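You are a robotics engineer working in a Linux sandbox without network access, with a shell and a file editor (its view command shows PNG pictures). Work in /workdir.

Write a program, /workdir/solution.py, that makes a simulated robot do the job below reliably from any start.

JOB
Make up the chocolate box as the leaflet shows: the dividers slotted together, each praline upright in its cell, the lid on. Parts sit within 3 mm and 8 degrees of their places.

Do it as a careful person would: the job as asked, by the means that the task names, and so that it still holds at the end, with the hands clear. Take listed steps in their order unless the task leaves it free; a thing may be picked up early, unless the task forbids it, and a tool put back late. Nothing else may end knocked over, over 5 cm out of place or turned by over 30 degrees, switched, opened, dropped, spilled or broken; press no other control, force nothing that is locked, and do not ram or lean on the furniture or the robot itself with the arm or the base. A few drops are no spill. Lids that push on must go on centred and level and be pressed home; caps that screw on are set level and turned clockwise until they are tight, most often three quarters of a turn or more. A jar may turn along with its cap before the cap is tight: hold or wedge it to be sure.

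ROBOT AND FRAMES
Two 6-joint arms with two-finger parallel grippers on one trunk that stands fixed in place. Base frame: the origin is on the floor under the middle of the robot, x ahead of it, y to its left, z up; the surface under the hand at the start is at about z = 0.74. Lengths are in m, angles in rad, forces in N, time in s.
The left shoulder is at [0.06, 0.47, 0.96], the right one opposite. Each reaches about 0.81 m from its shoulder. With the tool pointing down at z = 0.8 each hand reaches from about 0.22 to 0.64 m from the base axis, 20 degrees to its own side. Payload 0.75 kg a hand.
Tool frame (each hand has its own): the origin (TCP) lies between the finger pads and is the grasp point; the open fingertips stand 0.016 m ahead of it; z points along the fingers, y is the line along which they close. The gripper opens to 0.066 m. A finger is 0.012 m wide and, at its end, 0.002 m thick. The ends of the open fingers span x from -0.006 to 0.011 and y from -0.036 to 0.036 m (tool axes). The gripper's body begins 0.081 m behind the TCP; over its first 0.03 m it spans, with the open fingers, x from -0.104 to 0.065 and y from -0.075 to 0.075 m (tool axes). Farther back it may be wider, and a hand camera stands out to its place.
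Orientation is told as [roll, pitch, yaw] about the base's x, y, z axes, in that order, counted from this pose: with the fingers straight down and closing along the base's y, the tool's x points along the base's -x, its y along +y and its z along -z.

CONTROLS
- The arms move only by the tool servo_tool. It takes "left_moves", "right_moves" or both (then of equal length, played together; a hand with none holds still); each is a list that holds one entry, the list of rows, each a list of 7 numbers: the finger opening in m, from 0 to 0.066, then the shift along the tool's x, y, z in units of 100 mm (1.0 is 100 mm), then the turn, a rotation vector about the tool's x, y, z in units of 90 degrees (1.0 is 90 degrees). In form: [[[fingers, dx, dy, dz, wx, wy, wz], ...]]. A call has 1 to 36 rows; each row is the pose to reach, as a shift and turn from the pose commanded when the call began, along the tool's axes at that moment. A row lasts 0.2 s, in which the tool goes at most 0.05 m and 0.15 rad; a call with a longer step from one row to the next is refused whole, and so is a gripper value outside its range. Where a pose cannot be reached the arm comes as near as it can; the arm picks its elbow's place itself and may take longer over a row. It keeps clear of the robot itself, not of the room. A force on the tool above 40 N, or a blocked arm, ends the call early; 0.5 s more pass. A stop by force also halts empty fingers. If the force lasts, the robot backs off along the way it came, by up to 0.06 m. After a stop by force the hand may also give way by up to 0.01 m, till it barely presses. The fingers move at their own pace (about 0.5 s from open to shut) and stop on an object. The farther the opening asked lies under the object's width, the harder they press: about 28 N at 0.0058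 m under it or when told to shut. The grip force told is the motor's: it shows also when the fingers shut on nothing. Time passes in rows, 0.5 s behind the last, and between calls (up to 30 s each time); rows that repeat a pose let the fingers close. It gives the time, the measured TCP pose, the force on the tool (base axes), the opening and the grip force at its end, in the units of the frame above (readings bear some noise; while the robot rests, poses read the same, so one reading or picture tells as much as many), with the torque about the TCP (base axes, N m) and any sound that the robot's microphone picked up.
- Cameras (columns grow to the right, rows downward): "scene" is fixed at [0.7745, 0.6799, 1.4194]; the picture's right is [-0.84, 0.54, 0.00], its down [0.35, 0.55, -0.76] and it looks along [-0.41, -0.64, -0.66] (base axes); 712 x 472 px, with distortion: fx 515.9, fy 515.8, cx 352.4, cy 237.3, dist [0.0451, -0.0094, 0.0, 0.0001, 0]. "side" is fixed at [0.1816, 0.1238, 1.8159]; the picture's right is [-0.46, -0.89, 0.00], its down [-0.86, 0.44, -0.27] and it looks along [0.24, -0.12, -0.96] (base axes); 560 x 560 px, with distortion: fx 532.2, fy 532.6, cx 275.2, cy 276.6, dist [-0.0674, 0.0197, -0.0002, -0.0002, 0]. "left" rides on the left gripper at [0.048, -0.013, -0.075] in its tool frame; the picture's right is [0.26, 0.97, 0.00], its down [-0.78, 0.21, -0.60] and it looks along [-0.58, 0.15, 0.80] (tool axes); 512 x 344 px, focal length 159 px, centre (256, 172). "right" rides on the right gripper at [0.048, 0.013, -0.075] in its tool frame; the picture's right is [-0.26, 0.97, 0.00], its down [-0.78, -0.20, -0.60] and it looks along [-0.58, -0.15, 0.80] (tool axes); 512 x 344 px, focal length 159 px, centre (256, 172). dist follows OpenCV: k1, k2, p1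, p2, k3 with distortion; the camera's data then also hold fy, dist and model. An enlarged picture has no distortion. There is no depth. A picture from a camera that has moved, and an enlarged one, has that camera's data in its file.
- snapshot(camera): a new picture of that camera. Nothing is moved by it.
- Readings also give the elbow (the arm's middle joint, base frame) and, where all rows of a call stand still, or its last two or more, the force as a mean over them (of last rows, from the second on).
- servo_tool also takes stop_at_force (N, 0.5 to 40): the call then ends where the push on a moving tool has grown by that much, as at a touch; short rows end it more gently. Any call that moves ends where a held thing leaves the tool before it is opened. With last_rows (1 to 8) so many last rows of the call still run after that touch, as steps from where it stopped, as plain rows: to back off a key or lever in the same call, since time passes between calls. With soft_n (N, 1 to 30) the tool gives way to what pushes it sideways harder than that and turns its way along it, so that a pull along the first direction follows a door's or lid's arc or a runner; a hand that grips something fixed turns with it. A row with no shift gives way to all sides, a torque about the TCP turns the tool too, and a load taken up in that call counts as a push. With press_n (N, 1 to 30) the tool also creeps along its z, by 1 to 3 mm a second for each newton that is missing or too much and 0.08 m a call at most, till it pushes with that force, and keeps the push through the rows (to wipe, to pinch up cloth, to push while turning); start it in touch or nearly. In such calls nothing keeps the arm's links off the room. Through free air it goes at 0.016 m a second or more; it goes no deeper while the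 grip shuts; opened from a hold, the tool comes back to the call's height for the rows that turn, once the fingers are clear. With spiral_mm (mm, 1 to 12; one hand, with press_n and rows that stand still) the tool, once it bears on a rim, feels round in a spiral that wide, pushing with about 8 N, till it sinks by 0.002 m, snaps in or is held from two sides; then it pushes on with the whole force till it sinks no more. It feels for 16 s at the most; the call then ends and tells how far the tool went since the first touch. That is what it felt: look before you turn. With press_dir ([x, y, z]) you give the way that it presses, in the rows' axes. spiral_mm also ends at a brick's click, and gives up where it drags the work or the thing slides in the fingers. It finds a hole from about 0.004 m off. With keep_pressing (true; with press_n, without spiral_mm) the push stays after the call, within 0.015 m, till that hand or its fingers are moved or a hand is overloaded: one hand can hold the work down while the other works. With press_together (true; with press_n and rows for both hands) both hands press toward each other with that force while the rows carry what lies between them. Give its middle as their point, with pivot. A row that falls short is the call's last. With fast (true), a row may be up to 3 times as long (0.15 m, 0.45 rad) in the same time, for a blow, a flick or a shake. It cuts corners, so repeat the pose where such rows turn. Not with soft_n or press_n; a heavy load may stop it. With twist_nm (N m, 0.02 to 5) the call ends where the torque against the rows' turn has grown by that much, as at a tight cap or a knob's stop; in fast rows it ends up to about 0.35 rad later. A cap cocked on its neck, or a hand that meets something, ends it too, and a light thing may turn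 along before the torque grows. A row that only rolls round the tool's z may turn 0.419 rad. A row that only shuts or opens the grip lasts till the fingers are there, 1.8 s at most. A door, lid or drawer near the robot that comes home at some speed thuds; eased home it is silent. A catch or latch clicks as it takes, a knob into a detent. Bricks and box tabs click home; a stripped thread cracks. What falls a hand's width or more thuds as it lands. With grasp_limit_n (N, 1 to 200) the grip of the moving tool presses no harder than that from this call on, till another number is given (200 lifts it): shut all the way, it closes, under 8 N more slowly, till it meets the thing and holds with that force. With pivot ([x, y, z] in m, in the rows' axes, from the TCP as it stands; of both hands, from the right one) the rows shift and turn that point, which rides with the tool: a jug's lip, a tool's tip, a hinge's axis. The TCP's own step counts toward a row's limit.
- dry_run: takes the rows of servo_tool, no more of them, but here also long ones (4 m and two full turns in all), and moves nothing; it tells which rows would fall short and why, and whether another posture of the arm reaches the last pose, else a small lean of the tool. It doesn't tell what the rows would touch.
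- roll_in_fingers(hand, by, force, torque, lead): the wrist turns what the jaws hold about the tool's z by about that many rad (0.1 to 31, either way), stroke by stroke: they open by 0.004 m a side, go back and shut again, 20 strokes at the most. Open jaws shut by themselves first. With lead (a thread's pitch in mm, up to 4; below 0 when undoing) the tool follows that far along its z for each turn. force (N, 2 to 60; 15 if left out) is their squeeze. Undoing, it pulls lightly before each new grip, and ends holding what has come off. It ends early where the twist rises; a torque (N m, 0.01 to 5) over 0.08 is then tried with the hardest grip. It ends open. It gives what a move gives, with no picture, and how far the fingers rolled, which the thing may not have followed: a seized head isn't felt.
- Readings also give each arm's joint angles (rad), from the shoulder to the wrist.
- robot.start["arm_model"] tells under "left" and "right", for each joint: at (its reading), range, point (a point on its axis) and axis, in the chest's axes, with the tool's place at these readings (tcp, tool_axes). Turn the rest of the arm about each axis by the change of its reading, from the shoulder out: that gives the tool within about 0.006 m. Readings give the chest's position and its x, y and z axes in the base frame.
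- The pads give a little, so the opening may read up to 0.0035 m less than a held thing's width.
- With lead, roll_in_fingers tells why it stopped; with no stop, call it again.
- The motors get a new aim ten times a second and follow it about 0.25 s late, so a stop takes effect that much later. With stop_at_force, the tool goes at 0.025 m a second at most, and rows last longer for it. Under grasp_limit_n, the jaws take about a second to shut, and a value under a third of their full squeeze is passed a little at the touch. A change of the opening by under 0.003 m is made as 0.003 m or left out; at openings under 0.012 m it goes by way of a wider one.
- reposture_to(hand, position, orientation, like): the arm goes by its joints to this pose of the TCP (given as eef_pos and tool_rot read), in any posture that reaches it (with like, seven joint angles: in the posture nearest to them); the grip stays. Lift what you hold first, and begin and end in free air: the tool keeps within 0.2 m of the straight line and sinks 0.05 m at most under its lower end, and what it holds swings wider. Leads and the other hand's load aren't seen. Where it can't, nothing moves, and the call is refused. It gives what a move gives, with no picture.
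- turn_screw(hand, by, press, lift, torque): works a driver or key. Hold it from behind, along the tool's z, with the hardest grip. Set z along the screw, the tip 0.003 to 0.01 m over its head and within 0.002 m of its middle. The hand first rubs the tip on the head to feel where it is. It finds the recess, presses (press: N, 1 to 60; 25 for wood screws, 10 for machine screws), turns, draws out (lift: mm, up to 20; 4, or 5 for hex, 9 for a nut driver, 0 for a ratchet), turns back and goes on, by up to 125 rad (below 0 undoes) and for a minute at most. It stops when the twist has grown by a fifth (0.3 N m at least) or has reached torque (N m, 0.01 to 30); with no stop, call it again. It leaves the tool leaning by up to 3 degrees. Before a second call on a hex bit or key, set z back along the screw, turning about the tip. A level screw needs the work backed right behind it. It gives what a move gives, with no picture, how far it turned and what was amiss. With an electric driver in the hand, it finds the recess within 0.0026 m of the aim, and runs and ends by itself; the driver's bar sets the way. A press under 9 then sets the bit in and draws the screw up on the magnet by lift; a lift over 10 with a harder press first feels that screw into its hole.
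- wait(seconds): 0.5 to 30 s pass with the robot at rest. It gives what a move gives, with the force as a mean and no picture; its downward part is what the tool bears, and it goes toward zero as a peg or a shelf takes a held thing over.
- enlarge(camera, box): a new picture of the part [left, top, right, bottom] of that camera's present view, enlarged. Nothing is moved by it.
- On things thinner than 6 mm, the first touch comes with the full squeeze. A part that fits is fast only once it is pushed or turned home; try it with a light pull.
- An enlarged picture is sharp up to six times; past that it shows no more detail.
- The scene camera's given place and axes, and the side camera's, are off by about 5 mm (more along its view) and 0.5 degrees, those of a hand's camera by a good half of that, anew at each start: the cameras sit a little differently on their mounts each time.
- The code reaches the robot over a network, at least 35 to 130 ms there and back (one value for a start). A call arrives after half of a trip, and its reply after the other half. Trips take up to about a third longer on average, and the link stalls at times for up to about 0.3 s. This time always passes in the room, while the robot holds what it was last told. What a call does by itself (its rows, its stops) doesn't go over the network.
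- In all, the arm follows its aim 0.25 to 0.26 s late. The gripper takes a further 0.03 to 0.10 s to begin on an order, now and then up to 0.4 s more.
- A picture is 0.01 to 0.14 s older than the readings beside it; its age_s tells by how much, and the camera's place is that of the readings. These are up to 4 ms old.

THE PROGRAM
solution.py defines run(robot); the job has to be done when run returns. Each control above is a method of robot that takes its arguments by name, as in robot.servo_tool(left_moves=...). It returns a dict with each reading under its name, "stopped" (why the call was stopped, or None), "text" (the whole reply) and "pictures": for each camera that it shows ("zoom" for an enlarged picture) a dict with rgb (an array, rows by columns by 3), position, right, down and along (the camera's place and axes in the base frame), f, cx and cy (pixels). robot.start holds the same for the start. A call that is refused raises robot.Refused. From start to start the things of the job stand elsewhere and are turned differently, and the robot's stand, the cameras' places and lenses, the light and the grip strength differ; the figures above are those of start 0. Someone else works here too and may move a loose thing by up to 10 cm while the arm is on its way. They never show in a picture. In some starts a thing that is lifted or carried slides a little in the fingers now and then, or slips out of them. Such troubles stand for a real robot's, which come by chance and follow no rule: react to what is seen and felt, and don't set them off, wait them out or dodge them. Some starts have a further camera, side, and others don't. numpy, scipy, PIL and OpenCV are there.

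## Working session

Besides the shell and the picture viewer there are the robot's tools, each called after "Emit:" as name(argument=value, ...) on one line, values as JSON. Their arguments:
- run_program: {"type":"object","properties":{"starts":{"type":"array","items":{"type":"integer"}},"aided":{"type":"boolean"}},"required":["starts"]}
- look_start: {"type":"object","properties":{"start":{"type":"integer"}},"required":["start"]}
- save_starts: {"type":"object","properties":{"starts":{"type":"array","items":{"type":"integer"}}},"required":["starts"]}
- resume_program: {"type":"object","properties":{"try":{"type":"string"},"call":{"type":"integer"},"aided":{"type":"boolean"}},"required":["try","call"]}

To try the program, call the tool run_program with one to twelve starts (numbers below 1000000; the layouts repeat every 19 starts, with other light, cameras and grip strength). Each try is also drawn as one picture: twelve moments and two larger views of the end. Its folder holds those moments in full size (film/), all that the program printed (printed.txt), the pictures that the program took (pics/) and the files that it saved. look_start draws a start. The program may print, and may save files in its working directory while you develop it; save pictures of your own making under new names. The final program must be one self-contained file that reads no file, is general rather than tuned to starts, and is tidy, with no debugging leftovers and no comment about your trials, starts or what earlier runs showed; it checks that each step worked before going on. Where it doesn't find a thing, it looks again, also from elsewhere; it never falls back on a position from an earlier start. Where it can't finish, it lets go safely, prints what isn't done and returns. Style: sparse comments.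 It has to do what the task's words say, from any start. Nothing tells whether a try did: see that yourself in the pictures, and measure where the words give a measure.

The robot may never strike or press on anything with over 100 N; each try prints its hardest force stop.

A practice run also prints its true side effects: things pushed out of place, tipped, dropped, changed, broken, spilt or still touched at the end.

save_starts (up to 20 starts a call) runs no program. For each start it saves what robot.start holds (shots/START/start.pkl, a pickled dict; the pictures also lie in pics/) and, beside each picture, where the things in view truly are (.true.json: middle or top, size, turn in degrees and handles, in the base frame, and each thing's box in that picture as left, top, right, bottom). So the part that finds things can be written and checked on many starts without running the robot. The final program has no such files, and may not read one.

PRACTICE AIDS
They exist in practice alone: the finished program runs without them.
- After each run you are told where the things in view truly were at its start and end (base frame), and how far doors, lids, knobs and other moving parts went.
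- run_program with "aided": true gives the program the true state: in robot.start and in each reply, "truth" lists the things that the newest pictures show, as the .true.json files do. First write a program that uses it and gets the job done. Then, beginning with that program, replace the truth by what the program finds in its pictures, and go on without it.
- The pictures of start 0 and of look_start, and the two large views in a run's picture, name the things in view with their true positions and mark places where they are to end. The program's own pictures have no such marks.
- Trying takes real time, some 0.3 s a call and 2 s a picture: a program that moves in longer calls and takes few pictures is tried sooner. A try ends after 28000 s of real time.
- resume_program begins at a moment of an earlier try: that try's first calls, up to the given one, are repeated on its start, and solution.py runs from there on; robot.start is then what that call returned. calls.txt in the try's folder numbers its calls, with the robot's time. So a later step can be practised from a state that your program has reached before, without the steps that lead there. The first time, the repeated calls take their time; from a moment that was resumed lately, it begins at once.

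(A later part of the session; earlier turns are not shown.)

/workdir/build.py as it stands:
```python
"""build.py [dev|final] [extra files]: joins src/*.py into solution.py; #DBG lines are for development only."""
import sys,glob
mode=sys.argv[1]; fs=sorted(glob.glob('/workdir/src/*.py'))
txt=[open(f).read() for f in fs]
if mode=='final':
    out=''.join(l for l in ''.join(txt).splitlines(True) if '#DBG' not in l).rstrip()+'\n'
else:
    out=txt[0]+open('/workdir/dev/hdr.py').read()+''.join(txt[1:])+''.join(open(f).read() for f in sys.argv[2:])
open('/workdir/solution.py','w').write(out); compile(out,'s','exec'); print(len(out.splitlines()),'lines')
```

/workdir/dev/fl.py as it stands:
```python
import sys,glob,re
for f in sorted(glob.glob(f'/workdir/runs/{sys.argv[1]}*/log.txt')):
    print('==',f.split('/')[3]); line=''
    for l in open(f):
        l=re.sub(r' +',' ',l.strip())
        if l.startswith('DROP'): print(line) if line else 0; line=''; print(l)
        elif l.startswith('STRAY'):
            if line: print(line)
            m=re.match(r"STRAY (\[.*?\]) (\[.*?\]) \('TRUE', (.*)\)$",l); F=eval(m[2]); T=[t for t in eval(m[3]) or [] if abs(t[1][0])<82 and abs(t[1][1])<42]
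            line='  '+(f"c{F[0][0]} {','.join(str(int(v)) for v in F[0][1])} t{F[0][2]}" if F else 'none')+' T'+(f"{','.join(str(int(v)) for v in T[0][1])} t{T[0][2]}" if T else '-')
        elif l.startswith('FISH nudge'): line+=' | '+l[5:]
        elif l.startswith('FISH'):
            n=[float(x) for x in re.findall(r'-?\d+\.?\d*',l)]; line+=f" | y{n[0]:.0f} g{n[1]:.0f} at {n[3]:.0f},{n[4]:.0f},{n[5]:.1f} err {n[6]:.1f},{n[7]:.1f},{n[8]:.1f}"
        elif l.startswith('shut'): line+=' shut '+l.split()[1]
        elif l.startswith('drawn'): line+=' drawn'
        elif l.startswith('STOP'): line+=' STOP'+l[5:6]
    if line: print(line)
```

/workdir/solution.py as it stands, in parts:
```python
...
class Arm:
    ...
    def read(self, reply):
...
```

Emit:
run_program(starts=[205,206,207,208,209,211,213,214], aided=true)

```text
start 205: the program ran to its end; ended at 775 s after 610 calls; force stops 0; side effects: none; picture: runs/049_start205/film.png
truly, at the start (base frame, m): chocolate box middle [0.475, 0.146, 0.755], turned -54.0 degrees; long divider middle [0.563, 0.42, 0.756], turned -90.0 degrees; short divider middle [0.493, 0.5, 0.756], turned -90.0 degrees; short divider middle [0.493, 0.38, 0.756], turned -90.0 degrees; short divider middle [0.428, 0.37, 0.756], turned -90.0 degrees; red praline middle [0.454, -0.141, 0.756], turned -175.0 degrees; gold praline middle [0.516, -0.061, 0.756], turned -81.0 degrees; blue praline middle [0.473, -0.265, 0.757], turned 0.0 degrees; white praline middle [0.429, -0.269, 0.756], turned -166.0 degrees; blue praline middle [0.345, -0.084, 0.757], turned -169.0 degrees; white praline middle [0.567, -0.066, 0.756], turned -76.0 degrees; gold praline middle [0.314, 0.015, 0.752], turned 179.0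 degrees; red praline middle [0.411, 0.004, 0.754], turned -44.0 degrees; chocolate box lid middle [0.35, 0.44, 0.765], turned -90.0 degrees; chocolate box parts board middle [0.429, -0.145, 0.743], turned -91.0 degrees; chocolate box parts board middle [0.448, 0.44, 0.746], turned -90.0 degrees
truly, at the end (base frame, m): chocolate box middle [0.347, 0.094, 0.755], turned -45.0 degrees; long divider middle [0.347, 0.095, 0.753], turned -45.0 degrees; short divider middle [0.347, 0.095, 0.753], turned -134.0 degrees; short divider middle [0.375, 0.067, 0.753], turned 45.0 degrees; short divider middle [0.319, 0.124, 0.754], turned 56.0 degrees; red praline middle [0.376, 0.039, 0.753], turned 170.0 degrees; gold praline middle [0.348, 0.067, 0.753], turned -81.0 degrees; blue praline middle [0.378, 0.094, 0.754], turned 16.0 degrees; white praline middle [0.429, -0.269, 0.756], turned -166.0 degrees; blue praline middle [0.345, -0.084, 0.757], turned -169.0 degrees; white praline middle [0.567, -0.066, 0.756], turned -76.0 degrees; gold praline middle [0.314, 0.015, 0.752], turned 179.0 degrees; red praline middle [0.319, 0.151, 0.753], turned 94.0 degrees; chocolate box lid middle [0.352, 0.44, 0.765], turned -90.0 degrees; chocolate box parts board middle [0.451, 0.44, 0.746], turned -90.0 degrees; chocolate box parts board middle [0.429, -0.145, 0.743], turned -91.0 degrees
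The chocolate box is made up.

start 206: the program ran to its end; ended at 933 s after 646 calls; force stops 0; side effects: none; picture: runs/049_start206/film.png
truly, at the start (base frame, m): chocolate box middle [0.522, 0.086, 0.755], turned 147.0 degrees; long divider middle [0.551, 0.313, 0.756], turned -99.0 degrees; short divider middle [0.494, 0.403, 0.756], turned -99.0 degrees; short divider middle [0.475, 0.285, 0.756], turned -99.0 degrees; short divider middle [0.409, 0.285, 0.756], turned -99.0 degrees; red praline middle [0.496, -0.109, 0.756], turned -31.0 degrees; gold praline middle [0.403, -0.293, 0.756], turned 30.0 degrees; blue praline middle [0.426, -0.34, 0.757], turned -130.0 degrees; white praline middle [0.308, -0.102, 0.756], turned -29.0 degrees; blue praline middle [0.448, -0.207, 0.757], turned 30.0 degrees; white praline middle [0.52, -0.225, 0.756], turned -176.0 degrees; gold praline middle [0.528, -0.271, 0.756], turned 79.0 degrees; red praline middle [0.574, -0.297, 0.756], turned 78.0 degrees; chocolate box lid middle [0.382, 0.475, 0.765], turned -135.0 degrees; chocolate box parts board middle [0.455, -0.225, 0.743], turned -87.0 degrees; chocolate box leaflet middle [0.742, 0.03, 0.873], turned -93.0 degrees
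truly, at the end (base frame, m): chocolate box middle [0.312, 0.032, 0.755], turned 92.0 degrees; long divider middle [0.313, 0.032, 0.754], turned -89.0 degrees; short divider middle [0.312, 0.032, 0.753], turned 3.0 degrees; short divider middle [0.313, -0.008, 0.753], turned 178.0 degrees; short divider middle [0.312, 0.072, 0.754], turned -177.0 degrees; red praline middle [0.295, -0.027, 0.753], turned -29.0 degrees; gold praline middle [0.403, -0.293, 0.756], turned 30.0 degrees; blue praline middle [0.333, 0.013, 0.754], turned -98.0 degrees; white praline middle [0.335, 0.175, 0.75], turned -33.0 degrees; blue praline middle [0.29, 0.093, 0.754], turned -173.0 degrees; white praline middle [0.292, 0.051, 0.753], turned -69.0 degrees; gold praline middle [0.528, -0.271, 0.756], turned 79.0 degrees; red praline middle [0.423, 0.137, 0.752], turned -31.0 degrees; chocolate box lid middle [0.378, 0.476, 0.765], turned -135.0 degrees; chocolate box parts board middle [0.435, 0.353, 0.746], turned -99.0 degrees; chocolate box parts board middle [0.455, -0.225, 0.743], turned -87.0 degrees
The chocolate box is made up.

start 207: the program ran to its end; ended at 780 s after 560 calls; force stops 0; side effects: none; picture: runs/049_start207/film.png
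truly, at the start (base frame, m): chocolate box middle [0.468, 0.045, 0.755], turned -76.0 degrees; long divider middle [0.515, 0.274, 0.756], turned -90.0 degrees; short divider middle [0.444, 0.354, 0.756], turned -90.0 degrees; short divider middle [0.445, 0.234, 0.756], turned -90.0 degrees; short divider middle [0.381, 0.223, 0.756], turned -90.0 degrees; red praline middle [0.391, -0.405, 0.756], turned -91.0 degrees; gold praline middle [0.355, -0.149, 0.756], turned 134.0 degrees; blue praline middle [0.391, -0.323, 0.757], turned 24.0 degrees; white praline middle [0.269, -0.178, 0.756], turned -49.0 degrees; blue praline middle [0.501, -0.304, 0.757], turned -111.0 degrees; white praline middle [0.466, -0.378, 0.756], turned -84.0 degrees; gold praline middle [0.522, -0.177, 0.756], turned -111.0 degrees; red praline middle [0.454, -0.214, 0.756], turned -31.0 degrees; chocolate box lid middle [0.373, 0.399, 0.765], turned 83.0 degrees; chocolate box parts board middle [0.4, 0.293, 0.746], turned -90.0 degrees; chocolate box parts board middle [0.396, -0.278, 0.743], turned -93.0 degrees
truly, at the end (base frame, m): chocolate box middle [0.293, 0.027, 0.755], turned -66.0 degrees; long divider middle [0.293, 0.028, 0.753], turned -65.0 degrees; short divider middle [0.277, 0.064, 0.754], turned 24.0 degrees; short divider middle [0.31, -0.009, 0.754], turned 22.0 degrees; short divider middle [0.294, 0.028, 0.754], turned 24.0 degrees; red praline middle [0.391, -0.405, 0.756], turned -91.0 degrees; gold praline middle [0.299, 0.054, 0.753], turned 152.0 degrees; blue praline middle [0.32, 0.016, 0.754], turned 82.0 degrees; white praline middle [0.396, 0.083, 0.752], turned -120.0 degrees; blue praline middle [0.501, -0.304, 0.757], turned -111.0 degrees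; white praline middle [0.267, 0.037, 0.753], turned -31.0 degrees; gold praline middle [0.28, -0.003, 0.753], turned -118.0 degrees; red praline middle [0.454, -0.214, 0.756], turned -31.0 degrees; chocolate box lid middle [0.37, 0.4, 0.765], turned 83.0 degrees; chocolate box parts board middle [0.397, 0.294, 0.746], turned -90.0 degrees; chocolate box parts board middle [0.396, -0.278, 0.743], turned -93.0 degrees
The chocolate box is made up.

start 208: the program ran to its end; ended at 1167 s after 775 calls; force stops 0; side effects: none; picture: runs/049_start208/film.png
truly, at the start (base frame, m): chocolate box middle [0.489, 0.162, 0.755], turned 78.0 degrees; long divider middle [0.556, 0.43, 0.756], turned -89.0 degrees; short divider middle [0.485, 0.509, 0.756], turned -89.0 degrees; short divider middle [0.487, 0.389, 0.756], turned -89.0 degrees; short divider middle [0.422, 0.378, 0.756], turned -89.0 degrees; red praline middle [0.383, -0.045, 0.756], turned 37.0 degrees; gold praline middle [0.434, -0.232, 0.756], turned 74.0 degrees; blue praline middle [0.53, -0.025, 0.757], turned 117.0 degrees; white praline middle [0.469, -0.029, 0.756], turned -58.0 degrees; blue praline middle [0.322, 0.029, 0.75], turned -91.0 degrees; white praline middle [0.333, -0.275, 0.756], turned 135.0 degrees; gold praline middle [0.557, -0.154, 0.756], turned -17.0 degrees; red praline middle [0.443, 0.01, 0.75], turned 117.0 degrees; chocolate box lid middle [0.34, 0.374, 0.765], turned -101.0 degrees; chocolate box parts board middle [0.441, 0.448, 0.746], turned -89.0 degrees; chocolate box parts board middle [0.423, -0.144, 0.743], turned -91.0 degrees
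truly, at the end (base frame, m): chocolate box middle [0.363, 0.09, 0.755], turned 152.0 degrees; long divider middle [0.363, 0.09, 0.754], turned -28.0 degrees; short divider middle [0.398, 0.071, 0.754], turned -122.0 degrees; short divider middle [0.363, 0.09, 0.754], turned 62.0 degrees; short divider middle [0.328, 0.109, 0.754], turned 63.0 degrees; red praline middle [0.364, 0.209, 0.75], turned -85.0 degrees; gold praline middle [0.437, 0.23, 0.753], turned -165.0 degrees; blue praline middle [0.301, 0.1, 0.754], turned 147.0 degrees; white praline middle [0.469, -0.029, 0.756], turned -58.0 degrees; blue praline middle [0.322, 0.029, 0.75], turned -91.0 degrees; white praline middle [0.337, 0.082, 0.753], turned 167.0 degrees; gold praline middle [0.354, 0.116, 0.753], turned 16.0 degrees; red praline middle [0.408, 0.044, 0.753], turned 61.0 degrees; chocolate box lid middle [0.34, 0.374, 0.765], turned -101.0 degrees; chocolate box parts board middle [0.441, 0.448, 0.746], turned -89.0 degrees; chocolate box parts board middle [0.423, -0.144, 0.743], turned -91.0 degrees
The chocolate box is made up.

start 209: the program ran to its end; ended at 828 s after 612 calls; force stops 0; side effects: none; picture: runs/049_start209/film.png
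truly, at the start (base frame, m): chocolate box middle [0.457, 0.015, 0.755], turned -112.0 degrees; long divider middle [0.558, 0.288, 0.756], turned -102.0 degrees; short divider middle [0.506, 0.38, 0.756], turned -102.0 degrees; short divider middle [0.481, 0.263, 0.756], turned -102.0 degrees; short divider middle [0.416, 0.267, 0.756], turned -102.0 degrees; red praline middle [0.374, -0.179, 0.756], turned -118.0 degrees; gold praline middle [0.29, -0.15, 0.753], turned -178.0 degrees; blue praline middle [0.31, -0.216, 0.757], turned -153.0 degrees; white praline middle [0.507, -0.338, 0.756], turned 77.0 degrees; blue praline middle [0.583, -0.22, 0.757], turned -34.0 degrees; white praline middle [0.521, -0.279, 0.756], turned 93.0 degrees; gold praline middle [0.326, -0.328, 0.756], turned 179.0 degrees; red praline middle [0.418, -0.289, 0.756], turned 136.0 degrees; chocolate box lid middle [0.354, 0.351, 0.765], turned -102.0 degrees; chocolate box parts board middle [0.456, -0.265, 0.743], turned -77.0 degrees; chocolate box parts board middle [0.45, 0.331, 0.746], turned -102.0 degrees
truly, at the end (base frame, m): chocolate box middle [0.309, 0.033, 0.755], turned -91.0 degrees; long divider middle [0.308, 0.033, 0.754], turned -90.0 degrees; short divider middle [0.309, 0.033, 0.754], turned 4.0 degrees; short divider middle [0.308, -0.006, 0.753], turned 176.0 degrees; short divider middle [0.309, 0.073, 0.753], turned 179.0 degrees; red praline middle [0.374, -0.179, 0.756], turned -118.0 degrees; gold praline middle [0.29, -0.15, 0.753], turned -178.0 degrees; blue praline middle [0.31, -0.216, 0.757], turned -153.0 degrees; white praline middle [0.284, 0.046, 0.753], turned 102.0 degrees; blue praline middle [0.583, -0.22, 0.757], turned -34.0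 degrees; white praline middle [0.327, -0.028, 0.753], turned 104.0 degrees; gold praline middle [0.322, 0.056, 0.753], turned -166.0 degrees; red praline middle [0.282, -0.018, 0.753], turned 148.0 degrees; chocolate box lid middle [0.353, 0.351, 0.765], turned -102.0 degrees; chocolate box parts board middle [0.449, 0.331, 0.746], turned -102.0 degrees; chocolate box parts board middle [0.456, -0.265, 0.743], turned -77.0 degrees
The chocolate box is made up.

start 211: the program ran to its end; ended at 1045 s after 787 calls; force stops 0; side effects: none; picture: runs/049_start211/film.png
truly, at the start (base frame, m): chocolate box middle [0.465, 0.044, 0.755], turned -91.0 degrees; long divider middle [0.55, 0.292, 0.756], turned -90.0 degrees; short divider middle [0.48, 0.373, 0.756], turned -90.0 degrees; short divider middle [0.479, 0.253, 0.756], turned -90.0 degrees; short divider middle [0.414, 0.243, 0.756], turned -90.0 degrees; red praline middle [0.318, -0.335, 0.756], turned 123.0 degrees; gold praline middle [0.449, -0.388, 0.753], turned -113.0 degrees; blue praline middle [0.52, -0.281, 0.757], turned -40.0 degrees; white praline middle [0.332, -0.274, 0.756], turned 103.0 degrees; blue praline middle [0.396, -0.355, 0.757], turned -33.0 degrees; white praline middle [0.313, -0.232, 0.756], turned -174.0 degrees; gold praline middle [0.435, -0.196, 0.756], turned -34.0 degrees; red praline middle [0.586, -0.277, 0.756], turned 94.0 degrees; chocolate box lid middle [0.312, 0.249, 0.764], turned 93.0 degrees; chocolate box parts board middle [0.448, -0.24, 0.743], turned -90.0 degrees; chocolate box parts board middle [0.435, 0.313, 0.746], turned -90.0 degrees
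truly, at the end (base frame, m): chocolate box middle [0.315, 0.031, 0.755], turned -88.0 degrees; long divider middle [0.314, 0.032, 0.754], turned -89.0 degrees; short divider middle [0.315, 0.031, 0.753], turned -178.0 degrees; short divider middle [0.316, -0.008, 0.754], turned -175.0 degrees; short divider middle [0.313, 0.071, 0.754], turned -178.0 degrees; red praline middle [0.429, 0.098, 0.75], turned 90.0 degrees; gold praline middle [0.295, 0.011, 0.753], turned -96.0 degrees; blue praline middle [0.336, 0.012, 0.754], turned -23.0 degrees; white praline middle [0.332, -0.274, 0.756], turned 103.0 degrees; blue praline middle [0.402, 0.391, 0.757], turned -17.0 degrees; white praline middle [0.313, -0.232, 0.756], turned -174.0 degrees; gold praline middle [0.335, 0.052, 0.753], turned -17.0 degrees; red praline middle [0.297, -0.029, 0.753], turned 152.0 degrees; chocolate box lid middle [0.314, 0.248, 0.764], turned 92.0 degrees; chocolate box parts board middle [0.439, 0.313, 0.746], turned -90.0 degrees; chocolate box parts board middle [0.448, -0.24, 0.743], turned -90.0 degrees
The chocolate box is made up.

start 213: the program ran to its end; ended at 806 s after 609 calls; force stops 0; side effects: none; picture: runs/049_start213/film.png
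truly, at the start (base frame, m): chocolate box middle [0.498, 0.15, 0.755], turned 138.0 degrees; long divider middle [0.539, 0.391, 0.756], turned -93.0 degrees; short divider middle [0.473, 0.474, 0.756], turned -93.0 degrees; short divider middle [0.467, 0.354, 0.756], turned -93.0 degrees; short divider middle [0.402, 0.348, 0.756], turned -93.0 degrees; red praline middle [0.33, -0.011, 0.756], turned 171.0 degrees; gold praline middle [0.404, -0.213, 0.756], turned -50.0 degrees; blue praline middle [0.594, -0.226, 0.757], turned 154.0 degrees; white praline middle [0.414, -0.277, 0.756], turned -54.0 degrees; blue praline middle [0.459, -0.21, 0.757], turned -151.0 degrees; white praline middle [0.39, -0.005, 0.756], turned 64.0 degrees; gold praline middle [0.595, -0.165, 0.756], turned 29.0 degrees; red praline middle [0.544, -0.14, 0.756], turned 108.0 degrees; chocolate box lid middle [0.363, 0.488, 0.765], turned -29.0 degrees; chocolate box parts board middle [0.459, -0.148, 0.743], turned -97.0 degrees; chocolate box parts board middle [0.425, 0.417, 0.746], turned -93.0 degrees
truly, at the end (base frame, m): chocolate box middle [0.384, 0.09, 0.755], turned 148.0 degrees; long divider middle [0.384, 0.089, 0.754], turned -32.0 degrees; short divider middle [0.385, 0.089, 0.754], turned -123.0 degrees; short divider middle [0.418, 0.068, 0.753], turned 58.0 degrees; short divider middle [0.35, 0.11, 0.753], turned 58.0 degrees; red praline middle [0.33, -0.011, 0.756], turned 171.0 degrees; gold praline middle [0.394, 0.061, 0.753], turned -34.0 degrees; blue praline middle [0.415, 0.093, 0.754], turned -177.0 degrees; white praline middle [0.414, -0.278, 0.756], turned -54.0 degrees; blue praline middle [0.315, 0.102, 0.754], turned 178.0 degrees;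 white praline middle [0.39, -0.005, 0.756], turned 64.0 degrees; gold praline middle [0.378, 0.117, 0.753], turned 12.0 degrees; red praline middle [0.544, -0.14, 0.756], turned 108.0 degrees; chocolate box lid middle [0.36, 0.488, 0.765], turned -29.0 degrees; chocolate box parts board middle [0.423, 0.417, 0.746], turned -93.0 degrees; chocolate box parts board middle [0.459, -0.148, 0.743], turned -97.0 degrees
The chocolate box is made up.

start 214: the program ran to its end; ended at 1046 s after 759 calls; force stops 0; side effects: none; picture: runs/049_start214/film.png
truly, at the start (base frame, m): chocolate box middle [0.491, 0.096, 0.755], turned -26.0 degrees; long divider middle [0.571, 0.342, 0.756], turned -87.0 degrees; short divider middle [0.497, 0.417, 0.756], turned -87.0 degrees; short divider middle [0.504, 0.298, 0.756], turned -87.0 degrees; short divider middle [0.44, 0.284, 0.756], turned -87.0 degrees; red praline middle [0.36, -0.317, 0.756], turned -16.0 degrees; gold praline middle [0.561, -0.235, 0.756], turned -120.0 degrees; blue praline middle [0.465, -0.129, 0.757], turned 67.0 degrees; white praline middle [0.597, -0.032, 0.75], turned 165.0 degrees; blue praline middle [0.448, -0.336, 0.757], turned 11.0 degrees; white praline middle [0.573, -0.172, 0.756], turned 21.0 degrees; gold praline middle [0.467, -0.278, 0.756], turned -116.0 degrees; red praline middle [0.3, -0.324, 0.756], turned -123.0 degrees; chocolate box lid middle [0.374, 0.418, 0.765], turned -174.0 degrees; chocolate box parts board middle [0.443, -0.208, 0.743], turned -91.0 degrees; chocolate box parts board middle [0.455, 0.355, 0.746], turned -87.0 degrees
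truly, at the end (base frame, m): chocolate box middle [0.309, 0.035, 0.755], turned -89.0 degrees; long divider middle [0.309, 0.035, 0.753], turned -89.0 degrees; short divider middle [0.309, 0.035, 0.753], turned -179.0 degrees; short divider middle [0.31, -0.005, 0.753], turned -179.0 degrees; short divider middle [0.309, 0.075, 0.753], turned -180.0 degrees; red praline middle [0.36, -0.317, 0.756], turned -16.0 degrees; gold praline middle [0.561, -0.235, 0.756], turned -120.0 degrees; blue praline middle [0.33, 0.016, 0.754], turned 67.0 degrees; white praline middle [0.29, 0.055, 0.753], turned -74.0 degrees; blue praline middle [0.421, 0.138, 0.752], turned 57.0 degrees; white praline middle [0.33, -0.025, 0.753], turned 95.0 degrees; gold praline middle [0.467, -0.278, 0.756], turned -116.0 degrees; red praline middle [0.29, -0.026, 0.753], turned -107.0 degrees; chocolate box lid middle [0.371, 0.418, 0.765], turned -174.0 degrees; chocolate box parts board middle [0.452, 0.355, 0.746], turned -87.0 degrees; chocolate box parts board middle [0.443, -0.208, 0.743], turned -91.0 degrees
The chocolate box is made up.
```

```bash
cd /workdir; python3 dev/fl.py 049 | cut -c1-170
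```

```text
== 049_start205
DROP 2 3 [23. 22. 14.] False
  c3 21,23,16 t38 T23,21,14 t0
DROP 3 1 [-68. -11. 14.] False
  c1 -51,-24,15 t128 T-51,-23,15 t127 | y0 g26 at -51,-19,13.2 err 0.9,-1.4,2.5 shut 25.3
== 049_start206
DROP 0 1 [ 9. 23. 14.] False
  c1 27,24,15 t128 T27,24,15 t127 | y0 g26 at 27,19,13.2 err 5.2,7.5,14.9 shut 11.2
  c1 28,26,15 t128 T27,26,14 t126 | y0 g26 at 28,19,13.2 err 1.4,18.8,13.2 shut 24.4
DROP 1 3 [19. 23. 14.] True
  c3 19,23,15 t23 T19,21,14 t0
DROP 2 4 [15. 33. 14.] False
  c4 13,30,37 t43 T13,30,36 t47 | y30 g29 at 13,30,35.0 err -0.5,-0.4,-0.1 shut 25.2
DROP 3 3 [-50. -17. 14.] False
  c1 -68,-18,15 t138 T-69,-18,13 t137 | y0 g26 at -68,-19,13.2 err 0.5,1.8,1.2 shut 24.1
== 049_start207
DROP 0 2 [-21. 16. 14.] True
  c2 -22,16,14 t6 T-23,16,13 t0
DROP 2 2 [ 18. -27. 14.] False
  c2 22,-25,13 t4 T22,-25,13 t0
DROP 3 4 [ 61. -32. 14.] False
  c4 63,-12,16 t124 T63,-11,16 t124 | y90 g26 at 59,-12,13.2 err 2.0,0.3,3.4 shut 24.8 STOPl
  c4 59,-21,17 t76 T60,-21,16 t76 | y90 g26 at 59,-21,13.2 err 1.4,0.5,1.1 shut 24.3
== 049_start208
DROP 0 2 [-49. 8. 14.] False
  c2 -59,20,14 t84 T-59,21,15 t76 | y0 g26 at -59,19,13.2 err 3.5,-1.0,4.8 shut 26.6 STOPr
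DROP 1 1 [-52. -8. 14.] False
  c1 -57,-22,15 t128 T-57,-22,15 t127 | y0 g26 at -57,-19,13.2 err 1.0,-1.4,1.8 shut 24.2 STOPl
  c1 -56,-18,15 t129 T-55,-18,14 t126 | y0 g26 at -56,-19,13.2 err 1.6,0.1,2.1 shut 24.2 STOPl
  c1 -56,-19,14 t127 T-56,-17,14 t126 | y0 g26 at -56,-19,13.2 err 1.3,0.7,1.2 shut 24.7 STOPl
  c1 -57,-19,14 t127 T-56,-17,14 t126 | y0 g26 at -57,-19,13.2 err 1.6,0.0,2.4 shut 23.8 STOPl
  c1 -57,-19,14 t127 T-57,-18,14 t126 | y0 g26 at -57,-19,13.2 err 1.5,0.6,2.7 shut 24.0 STOPl
  c1 -58,-20,14 t127 T-58,-19,14 t126 | y0 g26 at -58,-19,13.2 err 1.4,-0.4,2.1 shut 24.2 STOPl
  c1 -55,-22,14 t179 T-54,-22,13 t180 | y0 g26 at -55,-19,13.2 err 0.9,0.2,0.8 shut 24.5
DROP 3 3 [ 57. -19. 14.] False
  c3 49,-17,33 t42 T48,-17,33 t36 | y-30 g29 at 49,-17,30.9 err 0.5,-1.5,0.3 shut 24.7
== 049_start209
DROP 0 1 [ 55. -22. 14.] True
  c1 55,-22,14 t27 T54,-22,13 t0
DROP 1 2 [-19. 12. 14.] True
  c2 -23,13,15 t2 T-23,13,13 t0
DROP 2 4 [-14. -29. 14.] False
  c4 -13,-26,15 t22 T-14,-25,13 t0
DROP 3 4 [ 66. -15. 14.] False
  c4 66,-11,32 t38 T66,-11,30 t41 | y30 g29 at 66,-11,29.5 err 0.1,0.6,0.7 shut 24.5 STOPl
  c4 67,-11,28 t53 T-13,-25,13 t0 | y15 g29 at 67,-11,26.2 err 0.9,-0.2,-0.4 shut 24.2
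== 049_start211
DROP 0 1 [16. 11. 14.] False
  c1 15,13,15 t1 T15,14,13 t0 | nudge [-5.13 -0. 0. ]
  c1 21,14,15 t2 T21,14,13 t0 | y90 g26 at 20,14,13.2 err -0.3,-0.7,0.8 shut 24.2
DROP 1 2 [-18. 24. 14.] True
  c2 -20,21,15 t2 T-20,21,13 t0
DROP 2 3 [ 25. -22. 14.] False
  c3 22,-23,12 t19 T23,-21,14 t0 | y90 g26 at 20,-23,13.2 err 0.3,-0.6,0.5 shut 24.7
DROP 3 2 [56. 16. 14.] False
  c2 57,17,14 t8 T56,17,13 t0 | nudge [-0. -2.58 0. ]
  c2 58,22,16 t31 T56,21,13 t0 | y0 g26 at 58,19,13.2 err 0.8,1.5,1.8 shut 24.7
== 049_start213
DROP 0 3 [-12. 18. 14.] False
  c3 -14,20,16 t30 T-14,20,14 t0 | y0 g26 at -14,19,13.2 err 1.2,-0.8,1.8 shut 24.0
DROP 2 2 [64. 16. 14.] False
  c2 63,17,14 t35 T61,18,13 t0 | nudge [ 3.03 -0. 0. ]
  c2 62,17,14 t8 T62,18,13 t0 | y-90 g26 at 59,17,13.2 err 9.1,-0.5,15.2 shut 0.0
  c2 63,18,13 t19 T64,17,13 t0 | y0 g26 at 63,19,13.2 err 0.2,-1.7,2.4 shut 25.0
DROP 3 3 [-64. -27. 14.] True
  c3 -64,-26,17 t7 T-65,-26,14 t0
== 049_start214
DROP 0 4 [-54. 22. 14.] False
  c4 -57,21,15 t14 T-57,21,13 t0 | y0 g26 at -57,19,13.2 err 0.2,0.7,1.2 shut 24.5
DROP 1 4 [-22. -8. 14.] False
  c4 -19,-26,15 t171 T-19,-26,15 t162 | y90 g26 at -20,-26,13.2 err 0.8,0.6,0.4 shut 24.8
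DROP 2 3 [-28. -20. 14.] False
  c3 -25,-22,37 t5 T-24,-22,35 t0 | y30 g29 at -25,-22,35.2 err 1.2,0.2,0.6 shut 23.8
```

```bash
cd /workdir; cp -r src src_v14; python3 build.py final; awk 'length>125{print FILENAME": "FNR": "length}' solution.py; grep -n "log(\|DBG\|keep(\|open(\|pickle\|truth" solution.py; python3 -m pyflakes solution.py 2>&1 | head; python3 - <<'EOF'
import ast,re
s=open('/workdir/solution.py').read(); t=ast.parse(s)
names=[n.name for n in ast.walk(t) if isinstance(n,(ast.FunctionDef,ast.ClassDef))]
names+=[x.id for n in t.body if isinstance(n,ast.Assign) for tg in n.targets for x in ast.walk(tg) if isinstance(x,ast.Name)]
names+=[a.asname or a.name for n in t.body if isinstance(n,(ast.Import,ast.ImportFrom)) for a in n.names]
print([n for n in names if len(re.findall(r'\b'+n+r'\b',s))<2])
EOF
grep -n "#" solution.py | grep -v "# ---" | head -20; cat dev/chk.py; head -3 dev/r043.txt
```

```text
2315 lines
107:    log = np.log(rgb + 12.0)
129:    lit = np.log(rgb[rgb.min(-1) >= np.median(rgb.min(-1))] + 12.0)
753:    change = np.log((rgb + 12.0) / ground)
783:    colours = np.log(np.dstack(overhead(views, TABLE, *[lambda rgb, k=k: rgb[..., k] for k in range(3)])) + 12)
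python3.13: No module named pyflakes
['__matmul__', '__add__', '__iter__']
367:# A praline's origin is the middle of its cup's rim.
1002:                # The last round shows that the box has not been moved meanwhile.
1621:# As the leaflet shows it: the box's x runs to the right, and the far row comes first.
# usage: chk.py file ; lines: start | box x y yaw | 8 pralines x y (order red gold blue white blue white gold red)
import sys,re,glob,numpy as np
np.set_printoptions(precision=1,suppress=True,linewidth=200)
C='RGBWBWGR'; ALL=[]
for l in open(sys.argv[1]):
    v=[float(x) for x in l.replace('|',' ').split()]
    if not v: continue
    s,bx,by,yaw=v[:4]; P=np.array(v[4:]).reshape(-1,2); a=np.radians(yaw)
    if np.sin(a)<0: a+=np.pi
    R=np.array([[np.cos(a),-np.sin(a)],[np.sin(a),np.cos(a)]]); L=(P-[bx,by])@R
    cells=np.array([(60-40*k,side*20) for side in (-1,1) for k in range(4)])
    idx=[np.linalg.norm(L-c,axis=1).argmin() for c in cells]; E=L[idx]-cells
    ok=''.join(C[i] for i in idx)=='RGBWBWGR'
    rot=(E[:,1]*cells[:,0]-E[:,0]*cells[:,1]).sum()/(cells**2).sum(); rot=np.clip(rot,-.0087,.0087); E2=E-rot*np.c_[-cells[:,1],cells[:,0]]
    print(int(s),'order',ok,'r',np.linalg.norm(E2,axis=1),'mean(base)',E2.mean(0)@R.T,'sd',E2.std(0))
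    ALL.append(E2@R.T)
A=np.array(ALL); print('base: mean',A.mean((0,1)),'sd',A.std((0,1)).round(2).tolist(),'within-run sd',(A-A.mean(1,keepdims=True)).std((0,1)).round(2).tolist(),'run-mean sd',A.mean(1).std(0).round(2).tolist())
181 328 15 91 | 347 77 309 -6 347 -5 348 -44 307 75 308 34 347 36 309 -46
182 313 80 150 | 356 32 306 107 252 92 287 74 340 86 375 66 321 52 271 127
184 366 64 -30 | 408 16 374 38 304 76 427 51 392 72 338 57 359 92 323 112
```

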